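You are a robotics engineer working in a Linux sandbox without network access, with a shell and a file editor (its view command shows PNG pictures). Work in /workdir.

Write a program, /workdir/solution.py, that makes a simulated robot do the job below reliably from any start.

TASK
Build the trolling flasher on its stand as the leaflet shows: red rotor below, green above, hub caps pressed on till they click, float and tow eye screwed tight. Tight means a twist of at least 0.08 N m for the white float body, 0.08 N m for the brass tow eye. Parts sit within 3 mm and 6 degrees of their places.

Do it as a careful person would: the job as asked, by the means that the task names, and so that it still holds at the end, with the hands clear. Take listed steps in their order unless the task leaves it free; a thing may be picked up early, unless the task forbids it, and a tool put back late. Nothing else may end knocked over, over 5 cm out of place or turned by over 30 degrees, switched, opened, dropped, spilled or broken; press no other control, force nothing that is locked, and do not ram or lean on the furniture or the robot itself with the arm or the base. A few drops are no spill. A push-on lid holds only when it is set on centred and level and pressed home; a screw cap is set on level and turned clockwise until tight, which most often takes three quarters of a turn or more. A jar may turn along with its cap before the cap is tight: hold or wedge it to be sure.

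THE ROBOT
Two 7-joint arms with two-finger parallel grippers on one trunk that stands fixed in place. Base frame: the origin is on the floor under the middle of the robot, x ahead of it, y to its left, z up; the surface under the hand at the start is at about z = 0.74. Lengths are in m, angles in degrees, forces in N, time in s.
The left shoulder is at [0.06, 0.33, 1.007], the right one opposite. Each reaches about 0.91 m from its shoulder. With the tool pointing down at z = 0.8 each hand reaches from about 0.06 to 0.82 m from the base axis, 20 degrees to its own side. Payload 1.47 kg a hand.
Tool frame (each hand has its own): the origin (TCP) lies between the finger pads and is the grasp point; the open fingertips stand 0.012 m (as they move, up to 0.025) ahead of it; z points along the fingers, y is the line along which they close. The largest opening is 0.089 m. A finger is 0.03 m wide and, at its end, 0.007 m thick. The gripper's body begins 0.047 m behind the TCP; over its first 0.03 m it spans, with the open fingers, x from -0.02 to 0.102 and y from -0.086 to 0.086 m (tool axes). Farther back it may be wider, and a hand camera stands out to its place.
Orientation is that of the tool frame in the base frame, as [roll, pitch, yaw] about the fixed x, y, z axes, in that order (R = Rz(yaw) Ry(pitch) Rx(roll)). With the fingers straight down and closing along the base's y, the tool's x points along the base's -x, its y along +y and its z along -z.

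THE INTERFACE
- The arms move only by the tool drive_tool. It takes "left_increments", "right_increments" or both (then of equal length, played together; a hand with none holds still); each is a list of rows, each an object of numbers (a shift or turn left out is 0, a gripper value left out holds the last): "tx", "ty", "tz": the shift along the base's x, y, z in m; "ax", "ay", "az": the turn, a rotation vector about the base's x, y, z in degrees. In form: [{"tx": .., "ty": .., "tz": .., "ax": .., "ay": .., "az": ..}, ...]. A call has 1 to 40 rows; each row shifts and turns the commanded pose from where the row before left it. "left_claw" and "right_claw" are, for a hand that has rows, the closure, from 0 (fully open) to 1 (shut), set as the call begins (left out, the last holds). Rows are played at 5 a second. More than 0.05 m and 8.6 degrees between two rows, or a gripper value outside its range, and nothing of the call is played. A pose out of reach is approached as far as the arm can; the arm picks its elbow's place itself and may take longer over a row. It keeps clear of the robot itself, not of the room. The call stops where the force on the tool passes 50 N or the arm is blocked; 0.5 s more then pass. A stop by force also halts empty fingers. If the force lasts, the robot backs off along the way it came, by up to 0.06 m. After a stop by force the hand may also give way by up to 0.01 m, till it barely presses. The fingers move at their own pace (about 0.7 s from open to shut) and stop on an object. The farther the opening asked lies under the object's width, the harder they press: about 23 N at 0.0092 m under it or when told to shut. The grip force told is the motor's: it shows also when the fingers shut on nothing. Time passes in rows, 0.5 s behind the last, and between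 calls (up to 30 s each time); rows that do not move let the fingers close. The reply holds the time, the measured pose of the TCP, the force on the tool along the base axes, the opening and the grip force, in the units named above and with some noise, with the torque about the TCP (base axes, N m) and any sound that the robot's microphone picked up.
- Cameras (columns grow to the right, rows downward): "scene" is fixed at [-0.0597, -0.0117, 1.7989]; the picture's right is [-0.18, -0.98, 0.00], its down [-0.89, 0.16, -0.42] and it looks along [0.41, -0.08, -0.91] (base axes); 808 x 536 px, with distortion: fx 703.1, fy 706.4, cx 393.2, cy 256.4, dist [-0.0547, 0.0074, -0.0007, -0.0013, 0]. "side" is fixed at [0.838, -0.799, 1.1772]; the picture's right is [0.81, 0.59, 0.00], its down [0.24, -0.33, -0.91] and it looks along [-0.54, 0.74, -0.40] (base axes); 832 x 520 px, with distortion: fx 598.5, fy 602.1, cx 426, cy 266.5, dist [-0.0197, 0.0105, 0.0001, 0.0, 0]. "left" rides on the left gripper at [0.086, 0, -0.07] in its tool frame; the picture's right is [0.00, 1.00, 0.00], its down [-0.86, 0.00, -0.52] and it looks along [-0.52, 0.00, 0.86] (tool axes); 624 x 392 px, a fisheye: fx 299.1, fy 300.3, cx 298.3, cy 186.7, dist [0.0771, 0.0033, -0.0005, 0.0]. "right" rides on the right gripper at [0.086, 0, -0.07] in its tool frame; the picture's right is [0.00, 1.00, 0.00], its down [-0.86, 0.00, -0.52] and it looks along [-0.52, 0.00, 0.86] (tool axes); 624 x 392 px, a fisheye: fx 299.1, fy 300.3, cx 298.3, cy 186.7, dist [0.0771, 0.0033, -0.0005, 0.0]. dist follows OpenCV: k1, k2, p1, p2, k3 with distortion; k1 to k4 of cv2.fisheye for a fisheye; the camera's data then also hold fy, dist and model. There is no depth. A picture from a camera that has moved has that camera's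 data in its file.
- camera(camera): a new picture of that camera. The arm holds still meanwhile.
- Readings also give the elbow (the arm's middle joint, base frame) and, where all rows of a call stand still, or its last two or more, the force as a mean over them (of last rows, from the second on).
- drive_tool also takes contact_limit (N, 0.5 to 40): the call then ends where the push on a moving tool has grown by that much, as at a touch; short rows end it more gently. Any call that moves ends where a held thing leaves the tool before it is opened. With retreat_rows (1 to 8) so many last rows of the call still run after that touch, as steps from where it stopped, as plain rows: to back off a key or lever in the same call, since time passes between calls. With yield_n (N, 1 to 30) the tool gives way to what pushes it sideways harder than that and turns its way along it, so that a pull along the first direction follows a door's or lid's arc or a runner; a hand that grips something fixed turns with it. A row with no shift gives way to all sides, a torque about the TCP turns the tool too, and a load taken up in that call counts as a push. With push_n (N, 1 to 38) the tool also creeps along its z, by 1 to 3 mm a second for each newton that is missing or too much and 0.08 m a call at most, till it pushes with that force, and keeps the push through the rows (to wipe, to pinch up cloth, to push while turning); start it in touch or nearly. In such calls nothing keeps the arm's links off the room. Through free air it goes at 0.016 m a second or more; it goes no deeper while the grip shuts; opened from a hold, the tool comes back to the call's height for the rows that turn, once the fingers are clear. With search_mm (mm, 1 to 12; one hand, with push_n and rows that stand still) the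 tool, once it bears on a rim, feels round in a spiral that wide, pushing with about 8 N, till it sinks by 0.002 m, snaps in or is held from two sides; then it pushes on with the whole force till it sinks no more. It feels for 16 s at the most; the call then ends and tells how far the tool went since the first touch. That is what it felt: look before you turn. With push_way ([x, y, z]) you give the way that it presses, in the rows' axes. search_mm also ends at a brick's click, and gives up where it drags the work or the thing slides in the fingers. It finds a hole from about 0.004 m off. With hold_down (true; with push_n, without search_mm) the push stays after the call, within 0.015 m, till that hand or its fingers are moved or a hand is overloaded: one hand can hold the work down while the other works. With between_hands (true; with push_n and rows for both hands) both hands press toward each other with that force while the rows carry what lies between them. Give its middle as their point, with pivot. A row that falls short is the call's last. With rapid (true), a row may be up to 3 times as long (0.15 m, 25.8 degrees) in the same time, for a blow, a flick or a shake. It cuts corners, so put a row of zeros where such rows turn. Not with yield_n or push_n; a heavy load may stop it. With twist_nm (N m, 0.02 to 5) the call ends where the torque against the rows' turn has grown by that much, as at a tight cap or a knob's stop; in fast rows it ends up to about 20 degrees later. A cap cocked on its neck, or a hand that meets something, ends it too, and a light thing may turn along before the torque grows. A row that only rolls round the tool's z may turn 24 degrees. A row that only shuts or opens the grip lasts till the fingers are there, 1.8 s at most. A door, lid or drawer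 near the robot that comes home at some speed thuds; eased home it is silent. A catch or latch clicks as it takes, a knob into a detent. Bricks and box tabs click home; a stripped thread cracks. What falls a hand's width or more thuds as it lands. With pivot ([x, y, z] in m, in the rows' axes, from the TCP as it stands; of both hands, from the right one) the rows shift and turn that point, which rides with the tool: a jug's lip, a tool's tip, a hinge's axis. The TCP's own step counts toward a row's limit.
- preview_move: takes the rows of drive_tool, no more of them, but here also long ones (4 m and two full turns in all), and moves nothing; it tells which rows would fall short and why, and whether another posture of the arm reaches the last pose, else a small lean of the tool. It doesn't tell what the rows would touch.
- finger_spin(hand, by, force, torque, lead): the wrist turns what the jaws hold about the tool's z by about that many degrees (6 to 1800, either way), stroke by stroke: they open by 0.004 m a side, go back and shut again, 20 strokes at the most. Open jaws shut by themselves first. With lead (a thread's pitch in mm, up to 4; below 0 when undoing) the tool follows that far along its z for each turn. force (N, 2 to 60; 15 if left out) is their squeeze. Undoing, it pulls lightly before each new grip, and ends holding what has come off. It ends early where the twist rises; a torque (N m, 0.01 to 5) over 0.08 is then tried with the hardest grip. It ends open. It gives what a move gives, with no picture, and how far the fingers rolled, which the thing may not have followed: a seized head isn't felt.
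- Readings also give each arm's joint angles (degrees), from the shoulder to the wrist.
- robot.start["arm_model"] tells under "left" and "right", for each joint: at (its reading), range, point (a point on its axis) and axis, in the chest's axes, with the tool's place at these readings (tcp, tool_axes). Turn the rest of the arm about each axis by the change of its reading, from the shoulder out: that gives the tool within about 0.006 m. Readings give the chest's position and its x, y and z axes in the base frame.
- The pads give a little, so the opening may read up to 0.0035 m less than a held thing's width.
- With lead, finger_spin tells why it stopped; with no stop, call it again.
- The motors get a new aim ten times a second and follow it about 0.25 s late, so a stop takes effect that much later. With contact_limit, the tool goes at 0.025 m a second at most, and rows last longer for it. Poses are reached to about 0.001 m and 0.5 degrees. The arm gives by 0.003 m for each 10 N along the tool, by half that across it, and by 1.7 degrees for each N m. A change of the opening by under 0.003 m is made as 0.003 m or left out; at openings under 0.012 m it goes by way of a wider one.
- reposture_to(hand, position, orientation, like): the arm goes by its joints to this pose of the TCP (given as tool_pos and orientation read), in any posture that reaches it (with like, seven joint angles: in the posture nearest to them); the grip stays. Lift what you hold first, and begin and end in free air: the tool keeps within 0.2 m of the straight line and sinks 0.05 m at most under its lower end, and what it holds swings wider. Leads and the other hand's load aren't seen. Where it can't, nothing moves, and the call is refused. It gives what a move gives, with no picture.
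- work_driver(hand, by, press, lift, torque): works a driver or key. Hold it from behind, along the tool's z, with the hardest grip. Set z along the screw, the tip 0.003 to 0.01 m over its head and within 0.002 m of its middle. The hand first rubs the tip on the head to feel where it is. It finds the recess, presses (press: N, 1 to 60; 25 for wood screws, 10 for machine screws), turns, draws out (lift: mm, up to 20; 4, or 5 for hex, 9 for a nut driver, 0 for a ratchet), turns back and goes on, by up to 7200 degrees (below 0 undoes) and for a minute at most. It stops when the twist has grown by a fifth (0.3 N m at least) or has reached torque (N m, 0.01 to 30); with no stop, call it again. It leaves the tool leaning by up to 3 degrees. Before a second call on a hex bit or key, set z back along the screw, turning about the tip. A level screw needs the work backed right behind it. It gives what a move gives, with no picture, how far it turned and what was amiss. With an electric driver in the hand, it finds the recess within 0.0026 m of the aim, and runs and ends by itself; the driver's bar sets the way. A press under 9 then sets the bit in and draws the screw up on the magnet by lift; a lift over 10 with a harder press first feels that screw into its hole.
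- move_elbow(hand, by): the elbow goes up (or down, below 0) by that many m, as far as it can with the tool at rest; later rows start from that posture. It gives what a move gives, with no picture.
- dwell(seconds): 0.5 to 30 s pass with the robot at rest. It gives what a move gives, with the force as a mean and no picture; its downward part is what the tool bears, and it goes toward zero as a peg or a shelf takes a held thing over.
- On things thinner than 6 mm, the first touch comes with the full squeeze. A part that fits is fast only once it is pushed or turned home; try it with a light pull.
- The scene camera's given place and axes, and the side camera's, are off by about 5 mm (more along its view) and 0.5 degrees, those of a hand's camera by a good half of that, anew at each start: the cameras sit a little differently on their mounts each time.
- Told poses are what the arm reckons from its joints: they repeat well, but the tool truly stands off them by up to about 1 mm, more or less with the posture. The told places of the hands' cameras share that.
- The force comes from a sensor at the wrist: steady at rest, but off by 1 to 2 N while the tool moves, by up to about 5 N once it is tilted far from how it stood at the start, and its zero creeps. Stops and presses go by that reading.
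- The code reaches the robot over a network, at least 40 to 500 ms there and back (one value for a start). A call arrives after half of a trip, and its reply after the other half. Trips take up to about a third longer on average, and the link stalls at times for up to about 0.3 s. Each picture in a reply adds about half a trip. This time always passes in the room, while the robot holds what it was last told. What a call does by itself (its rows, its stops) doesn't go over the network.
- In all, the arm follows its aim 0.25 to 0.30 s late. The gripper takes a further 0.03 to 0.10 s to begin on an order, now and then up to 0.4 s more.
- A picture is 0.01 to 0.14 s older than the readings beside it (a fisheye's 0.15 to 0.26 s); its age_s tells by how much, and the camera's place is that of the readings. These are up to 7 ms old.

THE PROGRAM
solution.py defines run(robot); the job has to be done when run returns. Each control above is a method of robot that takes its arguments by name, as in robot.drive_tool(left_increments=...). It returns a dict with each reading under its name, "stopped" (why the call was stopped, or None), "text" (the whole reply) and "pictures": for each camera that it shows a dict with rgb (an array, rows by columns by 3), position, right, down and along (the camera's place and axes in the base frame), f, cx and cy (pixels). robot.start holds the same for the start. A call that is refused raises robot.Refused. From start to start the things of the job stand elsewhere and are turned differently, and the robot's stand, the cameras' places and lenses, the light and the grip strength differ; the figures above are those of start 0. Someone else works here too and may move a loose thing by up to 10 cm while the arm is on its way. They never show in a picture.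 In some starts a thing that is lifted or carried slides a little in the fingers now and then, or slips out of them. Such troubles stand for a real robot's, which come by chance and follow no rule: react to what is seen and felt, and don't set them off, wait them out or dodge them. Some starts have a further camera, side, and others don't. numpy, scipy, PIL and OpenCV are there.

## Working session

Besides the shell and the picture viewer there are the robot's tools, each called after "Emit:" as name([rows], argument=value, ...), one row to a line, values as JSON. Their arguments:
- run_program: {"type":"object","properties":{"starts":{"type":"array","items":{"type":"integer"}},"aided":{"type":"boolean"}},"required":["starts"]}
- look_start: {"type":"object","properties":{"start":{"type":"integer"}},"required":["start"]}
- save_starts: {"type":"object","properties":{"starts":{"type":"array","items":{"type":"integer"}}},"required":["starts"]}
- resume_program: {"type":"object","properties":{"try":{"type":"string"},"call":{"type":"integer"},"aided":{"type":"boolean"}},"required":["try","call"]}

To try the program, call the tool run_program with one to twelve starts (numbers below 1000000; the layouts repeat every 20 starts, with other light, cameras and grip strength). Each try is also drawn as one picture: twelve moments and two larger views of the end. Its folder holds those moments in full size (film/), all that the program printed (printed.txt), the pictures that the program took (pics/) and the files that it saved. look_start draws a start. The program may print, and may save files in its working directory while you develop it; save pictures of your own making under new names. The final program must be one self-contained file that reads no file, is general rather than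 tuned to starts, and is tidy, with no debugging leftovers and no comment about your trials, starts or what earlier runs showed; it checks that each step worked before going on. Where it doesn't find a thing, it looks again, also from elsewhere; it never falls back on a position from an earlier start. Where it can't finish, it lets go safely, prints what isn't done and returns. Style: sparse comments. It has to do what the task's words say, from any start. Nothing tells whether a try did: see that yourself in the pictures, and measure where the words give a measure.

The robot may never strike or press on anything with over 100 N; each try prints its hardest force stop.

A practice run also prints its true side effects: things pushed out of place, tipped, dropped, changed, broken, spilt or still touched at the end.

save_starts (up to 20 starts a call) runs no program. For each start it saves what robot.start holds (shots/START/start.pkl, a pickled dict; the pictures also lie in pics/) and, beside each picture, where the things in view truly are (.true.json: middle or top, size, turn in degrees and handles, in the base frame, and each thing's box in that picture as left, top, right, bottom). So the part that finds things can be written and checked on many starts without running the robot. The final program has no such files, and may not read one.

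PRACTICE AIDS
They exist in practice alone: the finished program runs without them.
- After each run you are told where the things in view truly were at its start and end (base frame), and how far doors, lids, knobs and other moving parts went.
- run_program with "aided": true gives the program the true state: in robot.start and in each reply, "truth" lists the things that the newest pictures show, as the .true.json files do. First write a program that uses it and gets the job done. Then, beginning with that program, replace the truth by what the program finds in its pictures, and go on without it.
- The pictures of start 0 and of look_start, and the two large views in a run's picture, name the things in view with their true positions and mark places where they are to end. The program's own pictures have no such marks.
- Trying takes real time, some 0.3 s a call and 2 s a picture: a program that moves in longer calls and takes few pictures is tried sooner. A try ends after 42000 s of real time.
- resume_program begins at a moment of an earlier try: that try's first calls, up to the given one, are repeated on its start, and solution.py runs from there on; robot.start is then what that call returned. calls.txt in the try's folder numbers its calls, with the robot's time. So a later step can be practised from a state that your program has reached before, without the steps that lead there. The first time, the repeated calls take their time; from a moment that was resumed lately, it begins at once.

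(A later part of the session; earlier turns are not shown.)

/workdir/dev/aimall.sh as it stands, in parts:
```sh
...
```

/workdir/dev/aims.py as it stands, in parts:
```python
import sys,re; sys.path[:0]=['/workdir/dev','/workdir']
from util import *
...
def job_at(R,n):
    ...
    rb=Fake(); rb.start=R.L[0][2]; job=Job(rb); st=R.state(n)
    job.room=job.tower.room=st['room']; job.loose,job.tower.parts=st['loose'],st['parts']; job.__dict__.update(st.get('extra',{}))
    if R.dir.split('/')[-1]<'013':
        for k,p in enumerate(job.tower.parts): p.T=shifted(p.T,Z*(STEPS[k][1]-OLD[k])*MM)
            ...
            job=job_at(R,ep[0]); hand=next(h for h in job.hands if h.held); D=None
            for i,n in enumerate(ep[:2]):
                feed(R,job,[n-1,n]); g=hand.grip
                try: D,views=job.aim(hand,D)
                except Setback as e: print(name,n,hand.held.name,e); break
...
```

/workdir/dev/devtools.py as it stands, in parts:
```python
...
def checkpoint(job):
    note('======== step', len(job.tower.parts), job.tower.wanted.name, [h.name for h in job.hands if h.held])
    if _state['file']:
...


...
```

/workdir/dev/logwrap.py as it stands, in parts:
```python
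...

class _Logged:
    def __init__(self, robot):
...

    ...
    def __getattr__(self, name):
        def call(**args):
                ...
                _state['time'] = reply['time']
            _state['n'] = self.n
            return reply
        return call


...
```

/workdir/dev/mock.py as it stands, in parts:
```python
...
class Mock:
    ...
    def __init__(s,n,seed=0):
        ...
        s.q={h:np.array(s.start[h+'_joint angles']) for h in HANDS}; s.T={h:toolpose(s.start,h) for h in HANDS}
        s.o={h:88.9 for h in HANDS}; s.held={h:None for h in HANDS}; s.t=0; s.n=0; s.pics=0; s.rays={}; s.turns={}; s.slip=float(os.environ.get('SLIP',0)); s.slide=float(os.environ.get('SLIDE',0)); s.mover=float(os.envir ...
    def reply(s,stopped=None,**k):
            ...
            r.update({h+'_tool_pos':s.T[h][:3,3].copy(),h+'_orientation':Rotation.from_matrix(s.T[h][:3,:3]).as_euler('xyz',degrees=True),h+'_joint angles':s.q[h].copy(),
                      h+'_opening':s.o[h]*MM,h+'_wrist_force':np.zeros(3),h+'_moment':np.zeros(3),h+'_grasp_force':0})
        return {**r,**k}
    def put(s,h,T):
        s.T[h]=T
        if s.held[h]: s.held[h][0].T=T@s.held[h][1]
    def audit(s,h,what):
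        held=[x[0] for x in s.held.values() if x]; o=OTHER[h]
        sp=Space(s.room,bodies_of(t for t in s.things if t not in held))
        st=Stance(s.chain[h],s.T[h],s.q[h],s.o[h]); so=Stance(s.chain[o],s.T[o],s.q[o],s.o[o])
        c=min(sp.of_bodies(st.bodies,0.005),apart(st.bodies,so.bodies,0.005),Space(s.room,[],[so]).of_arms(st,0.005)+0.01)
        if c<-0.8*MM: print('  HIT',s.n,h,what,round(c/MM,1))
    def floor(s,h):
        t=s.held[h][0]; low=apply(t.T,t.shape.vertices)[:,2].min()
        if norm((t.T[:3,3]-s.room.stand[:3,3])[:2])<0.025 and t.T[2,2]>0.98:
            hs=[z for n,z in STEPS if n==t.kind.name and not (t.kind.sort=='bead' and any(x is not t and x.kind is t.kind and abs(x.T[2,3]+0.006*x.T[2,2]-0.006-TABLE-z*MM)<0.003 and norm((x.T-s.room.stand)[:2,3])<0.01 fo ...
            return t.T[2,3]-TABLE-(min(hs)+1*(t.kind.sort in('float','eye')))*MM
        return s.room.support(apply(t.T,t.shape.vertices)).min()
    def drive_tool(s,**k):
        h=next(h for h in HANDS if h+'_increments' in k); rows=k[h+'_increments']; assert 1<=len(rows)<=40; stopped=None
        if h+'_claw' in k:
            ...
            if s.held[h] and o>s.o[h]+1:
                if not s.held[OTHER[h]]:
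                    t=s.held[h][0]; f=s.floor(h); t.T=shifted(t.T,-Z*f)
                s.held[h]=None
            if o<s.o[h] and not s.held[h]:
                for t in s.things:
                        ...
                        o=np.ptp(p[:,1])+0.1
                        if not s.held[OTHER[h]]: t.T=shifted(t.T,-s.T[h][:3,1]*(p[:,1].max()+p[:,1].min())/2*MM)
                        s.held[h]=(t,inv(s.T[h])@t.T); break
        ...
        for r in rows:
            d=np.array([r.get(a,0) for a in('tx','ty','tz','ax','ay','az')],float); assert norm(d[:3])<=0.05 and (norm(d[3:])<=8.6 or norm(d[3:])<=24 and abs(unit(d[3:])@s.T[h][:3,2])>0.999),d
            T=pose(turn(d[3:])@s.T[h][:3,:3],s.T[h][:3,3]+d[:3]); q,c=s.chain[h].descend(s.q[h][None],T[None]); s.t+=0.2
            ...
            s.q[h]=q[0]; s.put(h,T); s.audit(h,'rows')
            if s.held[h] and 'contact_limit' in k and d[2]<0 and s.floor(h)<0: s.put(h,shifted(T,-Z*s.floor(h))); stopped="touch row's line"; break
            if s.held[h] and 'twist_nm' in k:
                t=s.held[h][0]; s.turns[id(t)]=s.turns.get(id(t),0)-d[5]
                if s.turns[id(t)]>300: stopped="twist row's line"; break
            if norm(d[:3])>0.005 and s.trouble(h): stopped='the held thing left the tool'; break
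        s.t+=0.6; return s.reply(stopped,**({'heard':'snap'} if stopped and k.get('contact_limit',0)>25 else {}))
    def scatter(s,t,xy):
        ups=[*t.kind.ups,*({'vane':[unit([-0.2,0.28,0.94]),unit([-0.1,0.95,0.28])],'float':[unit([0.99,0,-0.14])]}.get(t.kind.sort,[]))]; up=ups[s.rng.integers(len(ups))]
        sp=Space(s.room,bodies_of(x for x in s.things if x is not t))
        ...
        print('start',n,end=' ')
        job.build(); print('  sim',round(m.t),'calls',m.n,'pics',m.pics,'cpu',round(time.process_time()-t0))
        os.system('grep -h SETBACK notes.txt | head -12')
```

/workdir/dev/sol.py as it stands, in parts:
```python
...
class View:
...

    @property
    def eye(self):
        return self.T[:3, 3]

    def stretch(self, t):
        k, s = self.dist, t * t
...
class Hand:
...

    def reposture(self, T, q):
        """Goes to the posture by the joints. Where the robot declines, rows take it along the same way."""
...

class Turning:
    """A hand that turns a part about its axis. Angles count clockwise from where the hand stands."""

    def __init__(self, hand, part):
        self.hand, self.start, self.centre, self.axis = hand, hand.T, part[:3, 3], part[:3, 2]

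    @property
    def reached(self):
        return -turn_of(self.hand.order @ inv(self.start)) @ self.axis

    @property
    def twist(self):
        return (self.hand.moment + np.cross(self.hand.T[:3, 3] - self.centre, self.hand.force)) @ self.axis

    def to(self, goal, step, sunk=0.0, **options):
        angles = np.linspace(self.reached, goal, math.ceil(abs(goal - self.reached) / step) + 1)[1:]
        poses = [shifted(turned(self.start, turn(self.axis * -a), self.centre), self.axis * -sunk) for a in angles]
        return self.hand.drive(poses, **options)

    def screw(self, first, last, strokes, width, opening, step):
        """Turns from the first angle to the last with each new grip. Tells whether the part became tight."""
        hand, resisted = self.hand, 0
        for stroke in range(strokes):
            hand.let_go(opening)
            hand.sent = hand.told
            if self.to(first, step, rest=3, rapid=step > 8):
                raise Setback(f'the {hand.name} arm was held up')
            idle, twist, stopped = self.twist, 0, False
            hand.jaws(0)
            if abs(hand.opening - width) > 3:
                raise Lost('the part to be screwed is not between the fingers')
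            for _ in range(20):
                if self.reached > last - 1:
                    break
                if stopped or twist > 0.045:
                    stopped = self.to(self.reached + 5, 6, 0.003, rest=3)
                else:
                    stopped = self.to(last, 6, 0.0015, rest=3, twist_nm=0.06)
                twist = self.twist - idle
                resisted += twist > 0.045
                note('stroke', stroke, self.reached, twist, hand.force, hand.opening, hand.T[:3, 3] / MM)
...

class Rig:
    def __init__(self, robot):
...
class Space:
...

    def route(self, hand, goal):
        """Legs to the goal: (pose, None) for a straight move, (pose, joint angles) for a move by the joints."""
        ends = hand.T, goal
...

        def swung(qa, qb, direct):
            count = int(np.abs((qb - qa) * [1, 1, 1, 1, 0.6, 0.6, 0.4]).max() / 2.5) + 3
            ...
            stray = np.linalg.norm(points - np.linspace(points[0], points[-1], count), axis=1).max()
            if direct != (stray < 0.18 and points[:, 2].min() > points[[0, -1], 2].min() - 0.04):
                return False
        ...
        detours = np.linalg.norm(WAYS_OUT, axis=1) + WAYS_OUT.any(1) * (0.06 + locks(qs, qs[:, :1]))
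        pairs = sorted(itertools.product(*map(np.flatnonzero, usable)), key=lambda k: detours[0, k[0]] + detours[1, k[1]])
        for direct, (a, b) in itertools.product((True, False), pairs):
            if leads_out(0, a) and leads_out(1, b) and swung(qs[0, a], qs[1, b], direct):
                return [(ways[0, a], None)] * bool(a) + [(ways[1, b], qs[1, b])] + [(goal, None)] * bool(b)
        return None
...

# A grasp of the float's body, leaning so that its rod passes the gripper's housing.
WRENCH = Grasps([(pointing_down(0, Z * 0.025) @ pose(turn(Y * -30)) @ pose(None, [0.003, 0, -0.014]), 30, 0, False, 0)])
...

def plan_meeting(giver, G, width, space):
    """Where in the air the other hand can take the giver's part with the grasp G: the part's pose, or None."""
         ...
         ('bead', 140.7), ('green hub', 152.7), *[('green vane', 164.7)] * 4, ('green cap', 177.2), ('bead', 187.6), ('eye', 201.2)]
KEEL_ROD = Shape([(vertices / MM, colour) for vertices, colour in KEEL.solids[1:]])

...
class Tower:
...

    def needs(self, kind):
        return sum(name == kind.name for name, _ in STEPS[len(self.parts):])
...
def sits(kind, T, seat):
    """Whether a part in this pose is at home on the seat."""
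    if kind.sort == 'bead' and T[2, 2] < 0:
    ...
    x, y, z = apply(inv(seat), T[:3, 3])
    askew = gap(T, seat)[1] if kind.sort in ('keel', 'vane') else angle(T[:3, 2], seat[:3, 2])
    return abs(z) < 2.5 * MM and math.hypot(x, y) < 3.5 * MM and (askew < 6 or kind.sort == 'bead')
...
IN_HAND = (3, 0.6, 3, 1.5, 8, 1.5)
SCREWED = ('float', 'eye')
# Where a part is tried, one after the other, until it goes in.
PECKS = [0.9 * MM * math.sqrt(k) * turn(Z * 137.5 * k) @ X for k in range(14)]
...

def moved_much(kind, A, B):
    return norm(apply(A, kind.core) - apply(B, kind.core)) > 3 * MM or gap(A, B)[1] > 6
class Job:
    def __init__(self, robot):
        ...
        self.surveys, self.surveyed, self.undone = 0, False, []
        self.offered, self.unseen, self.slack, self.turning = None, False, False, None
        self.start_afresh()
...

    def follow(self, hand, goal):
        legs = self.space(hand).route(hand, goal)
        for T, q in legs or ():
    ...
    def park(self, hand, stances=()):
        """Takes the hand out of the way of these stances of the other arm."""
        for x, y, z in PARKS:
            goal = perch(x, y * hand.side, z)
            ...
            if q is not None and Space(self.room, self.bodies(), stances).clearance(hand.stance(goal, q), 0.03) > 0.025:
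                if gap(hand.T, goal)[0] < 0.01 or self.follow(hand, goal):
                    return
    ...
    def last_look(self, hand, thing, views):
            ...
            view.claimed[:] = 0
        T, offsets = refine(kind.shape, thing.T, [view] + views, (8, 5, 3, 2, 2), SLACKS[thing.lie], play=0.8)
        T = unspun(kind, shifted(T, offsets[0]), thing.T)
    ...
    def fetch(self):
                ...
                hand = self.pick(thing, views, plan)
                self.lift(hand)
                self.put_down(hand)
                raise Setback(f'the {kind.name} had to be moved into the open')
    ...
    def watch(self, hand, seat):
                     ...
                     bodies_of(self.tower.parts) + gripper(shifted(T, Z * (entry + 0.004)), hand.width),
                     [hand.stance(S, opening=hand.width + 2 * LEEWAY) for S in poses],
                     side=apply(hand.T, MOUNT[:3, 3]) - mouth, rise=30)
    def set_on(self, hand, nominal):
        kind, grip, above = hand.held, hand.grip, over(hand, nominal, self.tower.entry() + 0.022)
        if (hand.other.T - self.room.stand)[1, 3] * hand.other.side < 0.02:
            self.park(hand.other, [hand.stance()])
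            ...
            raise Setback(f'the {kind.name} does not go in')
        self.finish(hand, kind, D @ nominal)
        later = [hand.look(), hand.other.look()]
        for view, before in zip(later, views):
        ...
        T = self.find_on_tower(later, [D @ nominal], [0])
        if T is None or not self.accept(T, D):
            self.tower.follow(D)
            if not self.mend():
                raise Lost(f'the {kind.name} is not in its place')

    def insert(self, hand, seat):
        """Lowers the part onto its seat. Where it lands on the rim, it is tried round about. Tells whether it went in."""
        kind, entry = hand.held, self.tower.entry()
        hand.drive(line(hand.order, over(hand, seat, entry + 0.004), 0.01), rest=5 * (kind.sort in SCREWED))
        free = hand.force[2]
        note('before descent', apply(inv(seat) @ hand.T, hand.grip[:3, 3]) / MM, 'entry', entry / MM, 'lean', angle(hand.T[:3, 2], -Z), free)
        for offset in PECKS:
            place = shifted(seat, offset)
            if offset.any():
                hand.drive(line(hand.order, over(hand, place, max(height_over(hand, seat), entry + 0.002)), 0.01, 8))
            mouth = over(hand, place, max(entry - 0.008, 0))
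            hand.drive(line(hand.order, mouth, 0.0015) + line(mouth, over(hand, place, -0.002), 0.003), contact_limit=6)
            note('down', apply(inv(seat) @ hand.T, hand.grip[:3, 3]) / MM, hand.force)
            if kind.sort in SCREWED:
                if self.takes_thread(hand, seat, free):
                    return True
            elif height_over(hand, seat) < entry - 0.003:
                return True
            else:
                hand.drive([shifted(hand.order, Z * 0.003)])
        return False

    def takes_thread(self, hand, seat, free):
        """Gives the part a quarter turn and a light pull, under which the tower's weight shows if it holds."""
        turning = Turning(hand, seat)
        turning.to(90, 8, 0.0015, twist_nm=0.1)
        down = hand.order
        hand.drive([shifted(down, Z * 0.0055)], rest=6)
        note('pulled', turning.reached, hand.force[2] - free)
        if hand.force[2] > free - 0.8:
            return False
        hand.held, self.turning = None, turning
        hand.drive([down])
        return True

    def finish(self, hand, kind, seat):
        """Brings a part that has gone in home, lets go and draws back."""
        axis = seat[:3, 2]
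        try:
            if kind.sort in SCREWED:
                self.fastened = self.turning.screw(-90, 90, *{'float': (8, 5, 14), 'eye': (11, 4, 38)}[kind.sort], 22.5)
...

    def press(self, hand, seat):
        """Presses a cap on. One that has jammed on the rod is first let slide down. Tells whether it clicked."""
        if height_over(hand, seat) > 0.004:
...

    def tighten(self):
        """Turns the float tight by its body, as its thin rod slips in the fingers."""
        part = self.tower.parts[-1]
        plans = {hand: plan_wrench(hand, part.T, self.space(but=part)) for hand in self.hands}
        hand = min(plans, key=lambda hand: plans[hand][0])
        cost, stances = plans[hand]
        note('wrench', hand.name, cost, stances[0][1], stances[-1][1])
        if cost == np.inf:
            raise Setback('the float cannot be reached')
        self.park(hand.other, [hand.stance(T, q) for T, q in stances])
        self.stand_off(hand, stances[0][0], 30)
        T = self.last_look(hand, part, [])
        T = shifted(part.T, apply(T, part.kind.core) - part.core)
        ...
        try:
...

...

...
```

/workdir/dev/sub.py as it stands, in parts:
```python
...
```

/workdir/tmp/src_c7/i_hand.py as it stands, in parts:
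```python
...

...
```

```bash
cd /workdir; cat >> dev/sub.py <<'E'
def between(f,a,b,new):
    import os
    f='/workdir/src/'+[x for x in os.listdir('/workdir/src') if x.startswith(f+'_')][0] if len(f)==1 else f
    s=open(f).read(); i=s.index(a); j=s.index(b,i) if b else len(s); open(f,'w').write(s[:i]+new+s[j:])
E
cat > tmp/ed.py <<'E'
import sys; sys.path.insert(0,'/workdir/dev')
from sub import sub,between
sub('a',"import copy\n","import contextlib\nimport copy\n")
between('i','class Turning:','class Rig:','''class Turning:
    """A hand that turns the part between its fingers about its axis. Angles count clockwise from mid-stroke."""

    def __init__(self, hand, part, middle=0):
        self.hand, self.centre, self.axis = hand, part[:3, 3], part[:3, 2]
        hand.drive([], rest=3)
        self.middle, self.idle = turned(hand.T, turn(self.axis * -middle), self.centre), self.twist

    @property
    def reached(self):
        return -turn_of(self.hand.order @ inv(self.middle)) @ self.axis

    @property
    def twist(self):
        return (self.hand.moment + np.cross(self.hand.T[:3, 3] - self.centre, self.hand.force)) @ self.axis

    def to(self, goal, step, sunk=0.0, **options):
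        angles = np.linspace(self.reached, goal, math.ceil(abs(goal - self.reached) / step) + 1)[1:]
        poses = [shifted(turned(self.middle, turn(self.axis * -a), self.centre), self.axis * -sunk) for a in angles]
        return self.hand.drive(poses, **options)

    def regrip(self, start, opening):
        hand = self.hand
        hand.jaws(opening)
        hand.sent = hand.told
        upright = angle(hand.T[:3, 2], -self.axis) < 10
        if self.to(start, 22.5 if upright else 8, rest=3, rapid=upright):
            raise Setback(f'the {hand.name} arm was held up')
        self.idle = self.twist
        hand.jaws(0)
        if abs(hand.opening - hand.width) > 2.5:
            raise Lost('the fingers missed the part to be turned')

    def screw(self, span, opening, turns):
        """Turns stroke by stroke, slowly once it is stiff. Tells whether the part became tight."""
        twist, stiff, stopped = 0, 0, False
        for _ in range(round(turns * 360 / span) + 40):
            if self.reached > span / 2 - 1:
                turns -= span / 360
                if turns < 0:
                    break
                self.regrip(-span / 2, opening)
            if stopped or twist > 0.045:
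                stopped = self.to(min(self.reached + 5, span / 2), 6, 0.003, rest=3)
            else:
                stopped = self.to(span / 2, 6, 0.0015, rest=3, twist_nm=0.06)
            twist = self.twist - self.idle
            stiff += twist > 0.045
            note('stroke', turns, self.reached, twist, self.hand.force, self.hand.opening, self.hand.T[:3, 3] / MM)
            if twist > 1.6 * TIGHT or stiff > 12:
                break
        return twist > 1.2 * TIGHT


''')
sub('i','''    def reposture(self, T, q):''','''    @contextlib.contextmanager
    def leaving(self, opening, way):
        """Whatever happens within, the part stays where it is, and the hand opens and draws back."""
        self.held = None
        try:
            yield
        finally:
            self.jaws(opening)
            self.glide(shifted(self.order, way))

    def reposture(self, T, q):''')
sub('i','''    def route(self, hand, goal):
        """Legs to the goal: (pose, None) for a straight move, (pose, joint angles) for a move by the joints."""''','''    def route(self, hand, goal, wide=False):
        """Legs to the goal: (pose, None) for a straight move, (pose, joint angles) for a move by the joints.

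        That keeps near the straight line unless `wide` is set.
        """''')
sub('i',"def swung(qa, qb, direct):","def swung(qa, qb):")
sub('i',"if direct != (stray < 0.18 and points[:, 2].min() > points[[0, -1], 2].min() - 0.04):","if wide == (stray < 0.18 and points[:, 2].min() > points[[0, -1], 2].min() - 0.04):")
between('i',"        pairs = sorted(","                return [(ways[0, a]",'''        for a, b in sorted(itertools.product(*map(np.flatnonzero, usable)), key=lambda k: detours[0, k[0]] + detours[1, k[1]]):
            if leads_out(0, a) and leads_out(1, b) and swung(qs[0, a], qs[1, b]):
''')
sub('l',"""    def follow(self, hand, goal):
        legs = self.space(hand).route(hand, goal)""","""    def follow(self, hand, goal, wide=False):
        legs = self.space(hand).route(hand, goal, wide)""")
sub('l',"for x, y, z in PARKS:","for wide, (x, y, z) in itertools.product((False, True), PARKS):")
sub('l',"if gap(hand.T, goal)[0] < 0.01 or self.follow(hand, goal):","if gap(hand.T, goal)[0] < 0.01 or self.follow(hand, goal, wide):")

between('j',"# A grasp of the float's body","def plan_meeting(",'''# The grasp and the stroke (degrees) to turn a built part with. The float's rod has to pass the gripper's housing.
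WRENCHES = {sort: (Grasps([(T, width, 0, False, 0)]), span) for sort, T, width, span in (
    ('float', pointing_down(0, Z * 0.025) @ pose(turn(Y * -30)) @ pose(None, [0.003, 0, -0.014]), 30, 60),
    ('eye', pointing_down(0, Z * (14 + finger_tip(4)) * MM), 4, 180))}


def plan_stroke(hand, part, space):
    """The cost of the best stroke with which the hand can turn a built part, and its poses and postures."""
    grasp, span = WRENCHES[part.kind.sort]
    holds = Holds(hand, grasp, np.array([part.T @ pose(turn(Z * -a)) for a in range(0, 360, 15)]), space, False)
    costs = np.array([(np.isfinite(bound) and holds.check(k, 0) or [np.inf])[0] for k, (bound,) in enumerate(holds.bounds)])
    strokes = (np.arange(0, 360, part.kind.spin or 15)[:, None] + np.arange(0, span + 1, 15)) % 360 // 15
    q = holds.q[:, 0]
    costs = np.where(np.abs(np.diff(q[strokes], axis=1)).max((1, 2)) < 35, costs[strokes].max(1), np.inf)
    return costs.min(), [(holds.places[k] @ grasp.T[0], q[k]) for k in strokes[costs.argmin()]]


''')
sub('k',"""    askew = gap(T, seat)[1]""","""    if kind.sort in SCREWED:
        return max(abs(z), math.hypot(x, y)) < 5 * MM
    askew = gap(T, seat)[1]""")
sub('k','''    """Whether a part in this pose is at home on the seat."""''','''    """Whether a part in this pose is at home on the seat, or on the thread that leads there."""''')
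sub('k',"KEEL_ROD = ","SCREWED = ('float', 'eye')\nKEEL_ROD = ")
sub('l',"SCREWED = ('float', 'eye')\n","")
sub('k','''    def needs(self, kind):''','''    @property
    def complete(self):
        return len(self.parts) == len(STEPS)

    def needs(self, kind):''')
sub('l',"self.offered, self.unseen, self.slack, self.turning = None, False, False, None","self.offered, self.unseen, self.slack = None, False, False")
sub('l',"T, offsets = refine(kind.shape, thing.T, [view] + views, (8, 5, 3, 2, 2), SLACKS[thing.lie], play=0.8)","""reaches = (10,) * (thing.lie == 'built') + (5, 3, 2, 2)
        T, offsets = refine(kind.shape, thing.T, [view] + views, reaches, SLACKS[thing.lie], play=0.8)""")
sub('l',"[hand.stance(S, opening=hand.width + 2 * LEEWAY) for S in poses]","[hand.stance(S, opening=swivel_opening(hand)) for S in poses]")
sub('l',"def moved_much(",'''def swivel_opening(hand):
    """How far the fingers open to be clear of their part, also while they turn round it."""
    return hand.width + {'eye': 34, 'float': 10}.get(hand.held.sort, 2 * LEEWAY)


def moved_much(''')
sub('l',"if (hand.other.T - self.room.stand)[1, 3] * hand.other.side < 0.02:","if (backed(hand.other.T, 0.1) - self.room.stand)[1, 3] * hand.other.side < 0.03:")
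sub('l',"""        self.finish(hand, kind, D @ nominal)
        later""","""        later""")
sub('l',"""        if T is None or not self.accept(T, D):
            self.tower.follow(D)
            if not self.mend()""","""        if T is None and kind.sort == 'eye' and self.fastened:
            T = D @ nominal
        if T is None or not self.accept(T, D):
            self.tower.follow(D)
            if not self.mend()""")
between('l',"    def insert(self","    def press(self",'''    def insert(self, hand, seat):
        """Brings the part home and lets go. Where it lands on the rim, it is tried round about. Tells whether it went in."""
        entry, screwed = self.tower.entry(), hand.held.sort in SCREWED
        hand.drive(line(hand.order, over(hand, seat, entry + 0.004), 0.01), rest=5 * screwed)
        free = hand.force[2]
        note('before descent', apply(inv(seat) @ hand.T, hand.grip[:3, 3]) / MM, 'entry', entry / MM, 'lean', angle(hand.T[:3, 2], -Z), free)
        for offset in PECKS:
            place = shifted(seat, offset)
            if offset.any():
                raised, height = shifted(hand.order, Z * 0.003), max(height_over(hand, seat) + 0.003, entry + 0.002)
                hand.drive([raised] + line(raised, over(hand, place, height), 0.01, 8))
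            mouth = over(hand, place, max(entry - 0.008, 0))
            hand.drive(line(hand.order, mouth, 0.0015) + line(mouth, over(hand, place, -0.002), 0.003), contact_limit=6)
            note('down', apply(inv(seat) @ hand.T, hand.grip[:3, 3]) / MM, hand.force)
            if screwed and self.screw_on(hand, seat, free):
                return True
            if not screwed and height_over(hand, seat) < entry - 0.003:
                self.push_home(hand, seat)
                return True
        return False

    def screw_on(self, hand, seat, free):
        """Screws the part down if it has taken the thread, so that a light pull feels the tower's weight."""
        turning, opening, turns = Turning(hand, seat), swivel_opening(hand), 4.2 if hand.held.sort == 'float' else 6
        turning.to(90, 8, 0.0015, twist_nm=0.1)
        down = hand.order
        hand.drive([shifted(down, Z * 0.0055)], rest=6)
        note('pulled', turning.reached, hand.force[2] - free)
        if hand.force[2] > free - 0.8:
            return False
        with hand.leaving(opening, seat[:3, 2] * 0.035):
            hand.drive([down])
            self.fastened = turning.screw(180, opening, turns)
        return True

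    def push_home(self, hand, seat):
        """Pushes a part that has gone in onto its seat. One that jams on a rod slides down when it is let go."""
        sort, height, axis = hand.held.sort, height_over(hand, seat), seat[:3, 2]
        with hand.leaving(hand.width + 2 * LEEWAY, axis * 0.035):
            if sort == 'cap':
                self.fastened = self.press(hand, seat)
            elif sort in ('keel', 'vane') and height > 0.002:
                hand.feel(shifted(hand.order, axis * -(height + 0.004)), 0.0015, 13)
                note('pushed on', height_over(hand, seat) / MM, hand.force)

''')
sub('l','''"""Presses a cap on. One that has jammed on the rod is first let slide down. Tells whether it clicked."""''','''"""Presses a cap on. Tells whether it clicked."""''')
between('l',"    def tighten(self","    # Checking",'''    def tighten(self):
        """Turns the topmost part tight with a new grip: the float by its body, as its thin rod slips in the fingers."""
        part = self.tower.parts[-1]
        plans = {hand: plan_stroke(hand, part, self.space(but=part)) for hand in self.hands}
        hand = min(plans, key=lambda hand: plans[hand][0])
        (cost, stroke), (grasp, span) = plans[hand], WRENCHES[part.kind.sort]
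        note('wrench', hand.name, cost, stroke[0][1], stroke[-1][1])
        if cost == np.inf:
            raise Setback(f'the {part.kind.name} cannot be reached')
        self.park(hand.other, [hand.stance(T, q, OPEN) for T, q in stroke])
        self.stand_off(hand, stroke[0][0], grasp.width[0])
        shift = apply(self.last_look(hand, part, []), part.kind.core) - part.core
        T = shifted(part.T, shift)
        self.grasp(hand, part.kind, grasp, 0, shifted(stroke[0][0], shift), self.bodies(part))
        opening = swivel_opening(hand)
        with hand.leaving(opening, Z * 0.02):
            self.slack = not Turning(hand, T, span / 2).screw(span, opening, 5)
        hand.glide(backed(hand.order, STANDOFF))
        if self.slack:
            raise Setback(f'the {part.kind.name} does not get tight')
        self.start_afresh()

''')
sub('l',"""        slack = kind.sort in ('cap', 'eye') and not self.fastened
        if not sits(kind, T, D @ seat) or slack and self.setbacks < 4:
            return False
        self.undone += [f'making the {kind.name} fast'] * slack""","""        unheard = kind.sort == 'cap' and not self.fastened
        if not sits(kind, T, D @ seat) or unheard and self.setbacks < 4:
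            return False
        self.undone += [f'no click from the {kind.name}'] * unheard""")
sub('l',"self.slack = kind.sort == 'float' and not self.fastened","self.slack = kind.sort in SCREWED and not self.fastened")
between('l',"        if kind.sort in SCREWED:\n            hand.drive([], rest=5)","        else:\n            self.lift(hand)",'''        if kind.sort == 'cap' and plan.purpose == 'set' and height_over(hand, seat) < entry - 0.003:
            self.push_home(hand, seat)
''')
sub('l',"if self.slack and self.setbacks < 3:","if self.slack and (self.setbacks < 3 or self.tower.complete):")
sub('l',"while len(self.tower.parts) < len(STEPS) and self.setbacks < 9:","while (self.slack or not self.tower.complete) and self.setbacks < 9:")
sub('l',"""        if len(self.tower.parts) < len(STEPS):
            self.undone.append(', '.join(name for name, _ in STEPS[len(self.tower.parts):]) + f' ({trouble})')""","""        left = [f'tightening the {part.kind.name}' for part in self.tower.parts[-1:] if self.slack]
        left += [name for name, _ in STEPS[len(self.tower.parts):]]
        if left:
            self.undone.append(', '.join(left) + f' ({trouble})')""")
sub('/workdir/dev/devtools.py',"job.tower.wanted.name,","job.tower.complete or job.tower.wanted.name,")
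sub('/workdir/dev/logwrap.py',"""            _state['n'] = self.n
""","""            _state['n'] = self.n
            if _state['time'] > _CAP:
                raise TimeoutError('development time cap')
""")
sub('/workdir/dev/logwrap.py',"class _Logged:","_CAP = 1600\n\n\nclass _Logged:")
sub('/workdir/dev/aims.py',"for i,n in enumerate(ep[:2]):","for i,n in enumerate(ep[:1]):")
sub('/workdir/dev/aims.py',"job.aim(hand,D)","job.aim(hand)")
sub('/workdir/dev/aims.py',"job.__dict__.update(st.get('extra',{}))","job.__dict__.update(st.get('extra',{}))\n    if isinstance(job.offered,bool): job.offered=None")
E
python tmp/ed.py && dev/build.sh && python dev/aimsum.py a | head -5 && time dev/aimall.sh b
```

```text
0 keel 6 lat med/90/max [0.65 1.19 1.27] z mean/sd [-0.02  0.44] | held z [0.74 0.94] tower z [0.77 0.94]
0 bead 20 lat med/90/max [0.93 1.98 2.21] z mean/sd [0.03 0.45] | held z [0.93 1.02] tower z [0.89 0.79]
0 hub 12 lat med/90/max [0.65 1.24 1.33] z mean/sd [0.05 0.34] | held z [0.74 0.73] tower z [0.69 0.53]
0 vane 52 lat med/90/max [0.83 1.52 3.38] z mean/sd [0.32 0.48] | held z [0.96 0.85] tower z [0.64 0.83]
0 cap 9 lat med/90/max [0.84 1.19 1.38] z mean/sd [0.4  0.39] | held z [0.95 0.93] tower z [0.55 0.76]
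0 keel 6 lat med/90/max [0.64 1.19 1.27] z mean/sd [-0.02  0.44] | held z [0.74 0.94] tower z [0.76 0.95]
0 bead 20 lat med/90/max [0.93 1.99 2.2 ] z mean/sd [0.04 0.44] | held z [0.84 0.94] tower z [0.79 0.69]
0 hub 12 lat med/90/max [0.54 1.22 1.38] z mean/sd [0.11 0.37] | held z [0.7 0.7] tower z [0.59 0.46]
0 vane 52 lat med/90/max [0.85 1.56 2.04] z mean/sd [0.35 0.51] | held z [0.99 0.82] tower z [0.63 0.76]
0 cap 9 lat med/90/max [0.86 1.19 1.39] z mean/sd [0.41 0.39] | held z [0.95 0.92] tower z [0.55 0.75]
[]
real	1m35.892s
user	2m55.667s
sys	0m5.189s
```

```bash
cd /workdir; cat > tmp/ed.py <<'E'
import sys; sys.path.insert(0,'/workdir/dev')
from sub import sub,between
M='/workdir/dev/mock.py'
sub(M,"s.turns={};","s.turns={}; s.F={h:np.zeros(3) for h in HANDS}; s.M={h:np.zeros(3) for h in HANDS}; s.aim=float(os.environ.get('AIM',0)); s.err={}; s.on={};")
sub(M,"h+'_wrist_force':np.zeros(3),h+'_moment':np.zeros(3)","h+'_wrist_force':s.F[h]+s.rng.normal(size=3)*0.2,h+'_moment':s.M[h]+s.rng.normal(size=3)*0.012")
between(M,"    def put(s","    def audit",'''    def put(s,h,T):
        old,s.T[h]=s.T[h],T; s.F[h]=np.zeros(3); s.M[h]=np.zeros(3)
        if not s.held[h]: return
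        t,G=s.held[h]
        if id(t) not in s.turns: t.T=T@G; return
        a=-turn_of(T@inv(old))[2]; tq=0.015+0.003*max(0,s.turns[id(t)]+a-1400)
        if s.o[h]<7 and t.kind.sort=='float' and tq>0.035: a,tq=0,0.035
        s.turns[id(t)]+=a; t.T=turned(t.T,turn(Z*-a),t.T[:3,3]); t.T[2,3]=TABLE+dict(STEPS)[t.kind.name]*MM+3.6*MM*max(0,1-s.turns[id(t)]/1400)
        d=(T@G)[:3,3]-t.T[:3,3]; s.F[h]=Z*np.clip(-d[2]*3000,-1.6,20); s.M[h]=Z*tq*(s.turns[id(t)]>1400 or a>0)
        if norm(d)>0.008: print('  DRAG',s.n,h,d.round(3))
        if tq>0.22: print('  STRIP',s.n,tq)
''')
sub(M,"""            return t.T[2,3]-TABLE-(min(hs)+1*(t.kind.sort in('float','eye')))*MM""","""            off=(t.T-s.room.stand)[:2,3]; off=off*(t.kind.sort!='vane')+s.err.setdefault(id(t),s.rng.normal(size=2)*s.aim*MM); z=t.T[2,3]-TABLE
            top={'keel':32,'vane':min(hs)+10}.get(t.kind.sort,103 if min(hs)<100 else 207.7)*MM
            if z<top-0.0015: s.err[id(t)]=s.err[id(t)]*0; s.on[id(t)]=True
            elif z>top+0.003: s.on[id(t)]=False
            if norm(off)>1.4*MM and not s.on.get(id(t)): return z-top
            return z-(min(hs)+3.6*(t.kind.sort in('float','eye')))*MM""")
sub(M,"                if not s.held[OTHER[h]]:\n                    t=s.held[h][0]; f=s.floor(h); t.T=shifted(t.T,-Z*f)","                if not s.held[OTHER[h]] and id(s.held[h][0]) not in s.turns:\n                    t=s.held[h][0]; f=s.floor(h); t.T=shifted(t.T,-Z*f)")
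sub(M,"                s.held[h]=None\n            if o<s.o[h]","                s.held[h]=None; s.put(h,s.T[h])\n            if o<s.o[h]")
sub(M,"if not s.held[OTHER[h]]: t.T=shifted(t.T,-s.T[h]","if not s.held[OTHER[h]] and id(t) not in s.turns: t.T=shifted(t.T,-s.T[h]")
sub(M,"norm(d[3:])<=8.6 or","norm(d[3:])<=8.6*(1+2*bool(k.get('rapid'))) or")
between(M,"            if s.held[h] and 'contact_limit' in k","            if norm(d[:3])>0.005",'''            if s.held[h] and 'contact_limit' in k and d[2]<0 and s.floor(h)<0:
                t=s.held[h][0]; s.put(h,shifted(T,-Z*s.floor(h))); stopped="touch row's line"
                if t.kind.sort in SCREWED and norm((t.T-s.room.stand)[:2,3])<0.004 and t.T[2,3]-TABLE<dict(STEPS)[t.kind.name]*MM+0.004: s.turns[id(t)]=0
                break
            if 'twist_nm' in k and s.M[h][2]-m0>k['twist_nm']:
                late+=1
                if late>2: stopped="twist row's line"; break
''')
sub(M,"assert 1<=len(rows)<=40; stopped=None","assert 1<=len(rows)<=40; stopped=None; m0=s.M[h][2]; late=0")
sub(M,"'pics',m.pics,","'pics',m.pics,'twists',[round(0.015+0.003*(a-1400),2) for a in m.turns.values()],")
E
python tmp/ed.py; export OMP_NUM_THREADS=1; (python dev/mock.py 0 2 > tmp/o1.txt 2>&1 &  AIM=1 python dev/mock.py 3 4 > tmp/o2.txt 2>&1; wait); cat tmp/o1.txt tmp/o2.txt | cut -c1-200
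```

```text
[507 t783 c86] SETBACK Lost the bead is not in its place
[510 t789 c88] SETBACK Lost there is no bead to be had
[513 t795 c91] SETBACK Lost there is no bead to be had
[516 t802 c93] SETBACK Lost there is no bead to be had
[519 t808 c95] SETBACK Lost there is no bead to be had
[522 t814 c97] SETBACK Lost there is no bead to be had
[525 t820 c100] SETBACK Lost there is no bead to be had
[528 t827 c102] SETBACK Lost there is no bead to be had
[531 t833 c104] SETBACK Lost there is no bead to be had
[523 t797 c178] SETBACK Blocked the left hand has no free way
[523 t797 c182] SETBACK Blocked the left hand has no free way
[523 t797 c187] SETBACK Blocked the left hand has no free way
[523 t797 c201] SETBACK Setback there is no place to lay the eye down
[523 t797 c213] SETBACK Setback there is no place to lay the eye down
[523 t797 c225] SETBACK Setback there is no place to lay the eye down
[523 t797 c237] SETBACK Setback there is no place to lay the eye down
[523 t797 c249] SETBACK Setback there is no place to lay the eye down
[523 t797 c261] SETBACK Setback there is no place to lay the eye down
start 0 Not done: bead, eye (there is no bead to be had)
  sim 837 calls 533 pics 146 twists [np.float64(0.16)] cpu 103
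start 2 Not done: eye (there is no place to lay the eye down)
  sim 805 calls 527 pics 133 twists [np.float64(0.13)] cpu 169
[208 t277 c26] SETBACK Setback the red vane does not go in
[241 t311 c27] SETBACK Setback the red vane does not go in
[273 t344 c28] SETBACK Setback the red vane does not go in
[322 t402 c33] SETBACK Setback the red vane does not go in
[355 t436 c34] SETBACK Setback the red vane does not go in
[388 t470 c36] SETBACK Setback the red vane does not go in
[437 t528 c40] SETBACK Setback the red vane does not go in
[469 t561 c41] SETBACK Setback the red vane does not go in
[501 t594 c42] SETBACK Setback the red vane does not go in
[177 t238 c62] SETBACK Setback the red vane does not go in
[209 t271 c63] SETBACK Setback the red vane does not go in
[241 t304 c64] SETBACK Setback the red vane does not go in
[295 t376 c68] SETBACK Setback the red vane does not go in
[327 t408 c70] SETBACK Setback the red vane does not go in
[359 t441 c71] SETBACK Setback the red vane does not go in
[408 t502 c75] SETBACK Setback the red vane does not go in
[440 t535 c76] SETBACK Setback the red vane does not go in
[472 t567 c77] SETBACK Setback the red vane does not go in
start 3   HIT 236 left rows -0.9
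  HIT 237 left rows -0.9
  HIT 237 left rows -1.0
  HIT 237 left rows -1.0
  HIT 238 left rows -1.0
  HIT 268 left rows -1.0
  HIT 269 left rows -1.1
  HIT 269 left rows -1.1
  HIT 269 left rows -1.1
  HIT 270 left rows -1.1
  HIT 318 left rows -1.1
  HIT 318 left rows -1.1
  HIT 318 left rows -1.1
  HIT 351 left rows -1.1
  HIT 351 left rows -1.1
  HIT 351 left rows -1.1
  HIT 383 left rows -0.9
  HIT 384 left rows -1.0
  HIT 384 left rows -1.0
  HIT 384 left rows -1.0
  HIT 385 left rows -0.9
  HIT 433 left rows -1.0
  HIT 433 left rows -1.0
  HIT 433 left rows -1.0
  HIT 465 left rows -1.1
  HIT 465 left rows -1.1
  HIT 465 left rows -1.1
  HIT 497 left rows -1.2
  HIT 497 left rows -1.2
  HIT 497 left rows -1.1
  HIT 498 left rows -0.8
Not done: red vane, red cap, float, bead, green hub, green vane, green vane, green vane, green vane, green cap, bead, eye (the red vane does not go in)
  sim 607 calls 508 pics 71 twists [] cpu 41
start 4 Not done: red vane, red vane, red cap, float, bead, green hub, green vane, green vane, green vane, green vane, green cap, bead, eye (the red vane does not go in)
  sim 583 calls 480 pics 66 twists [] cpu 35
```

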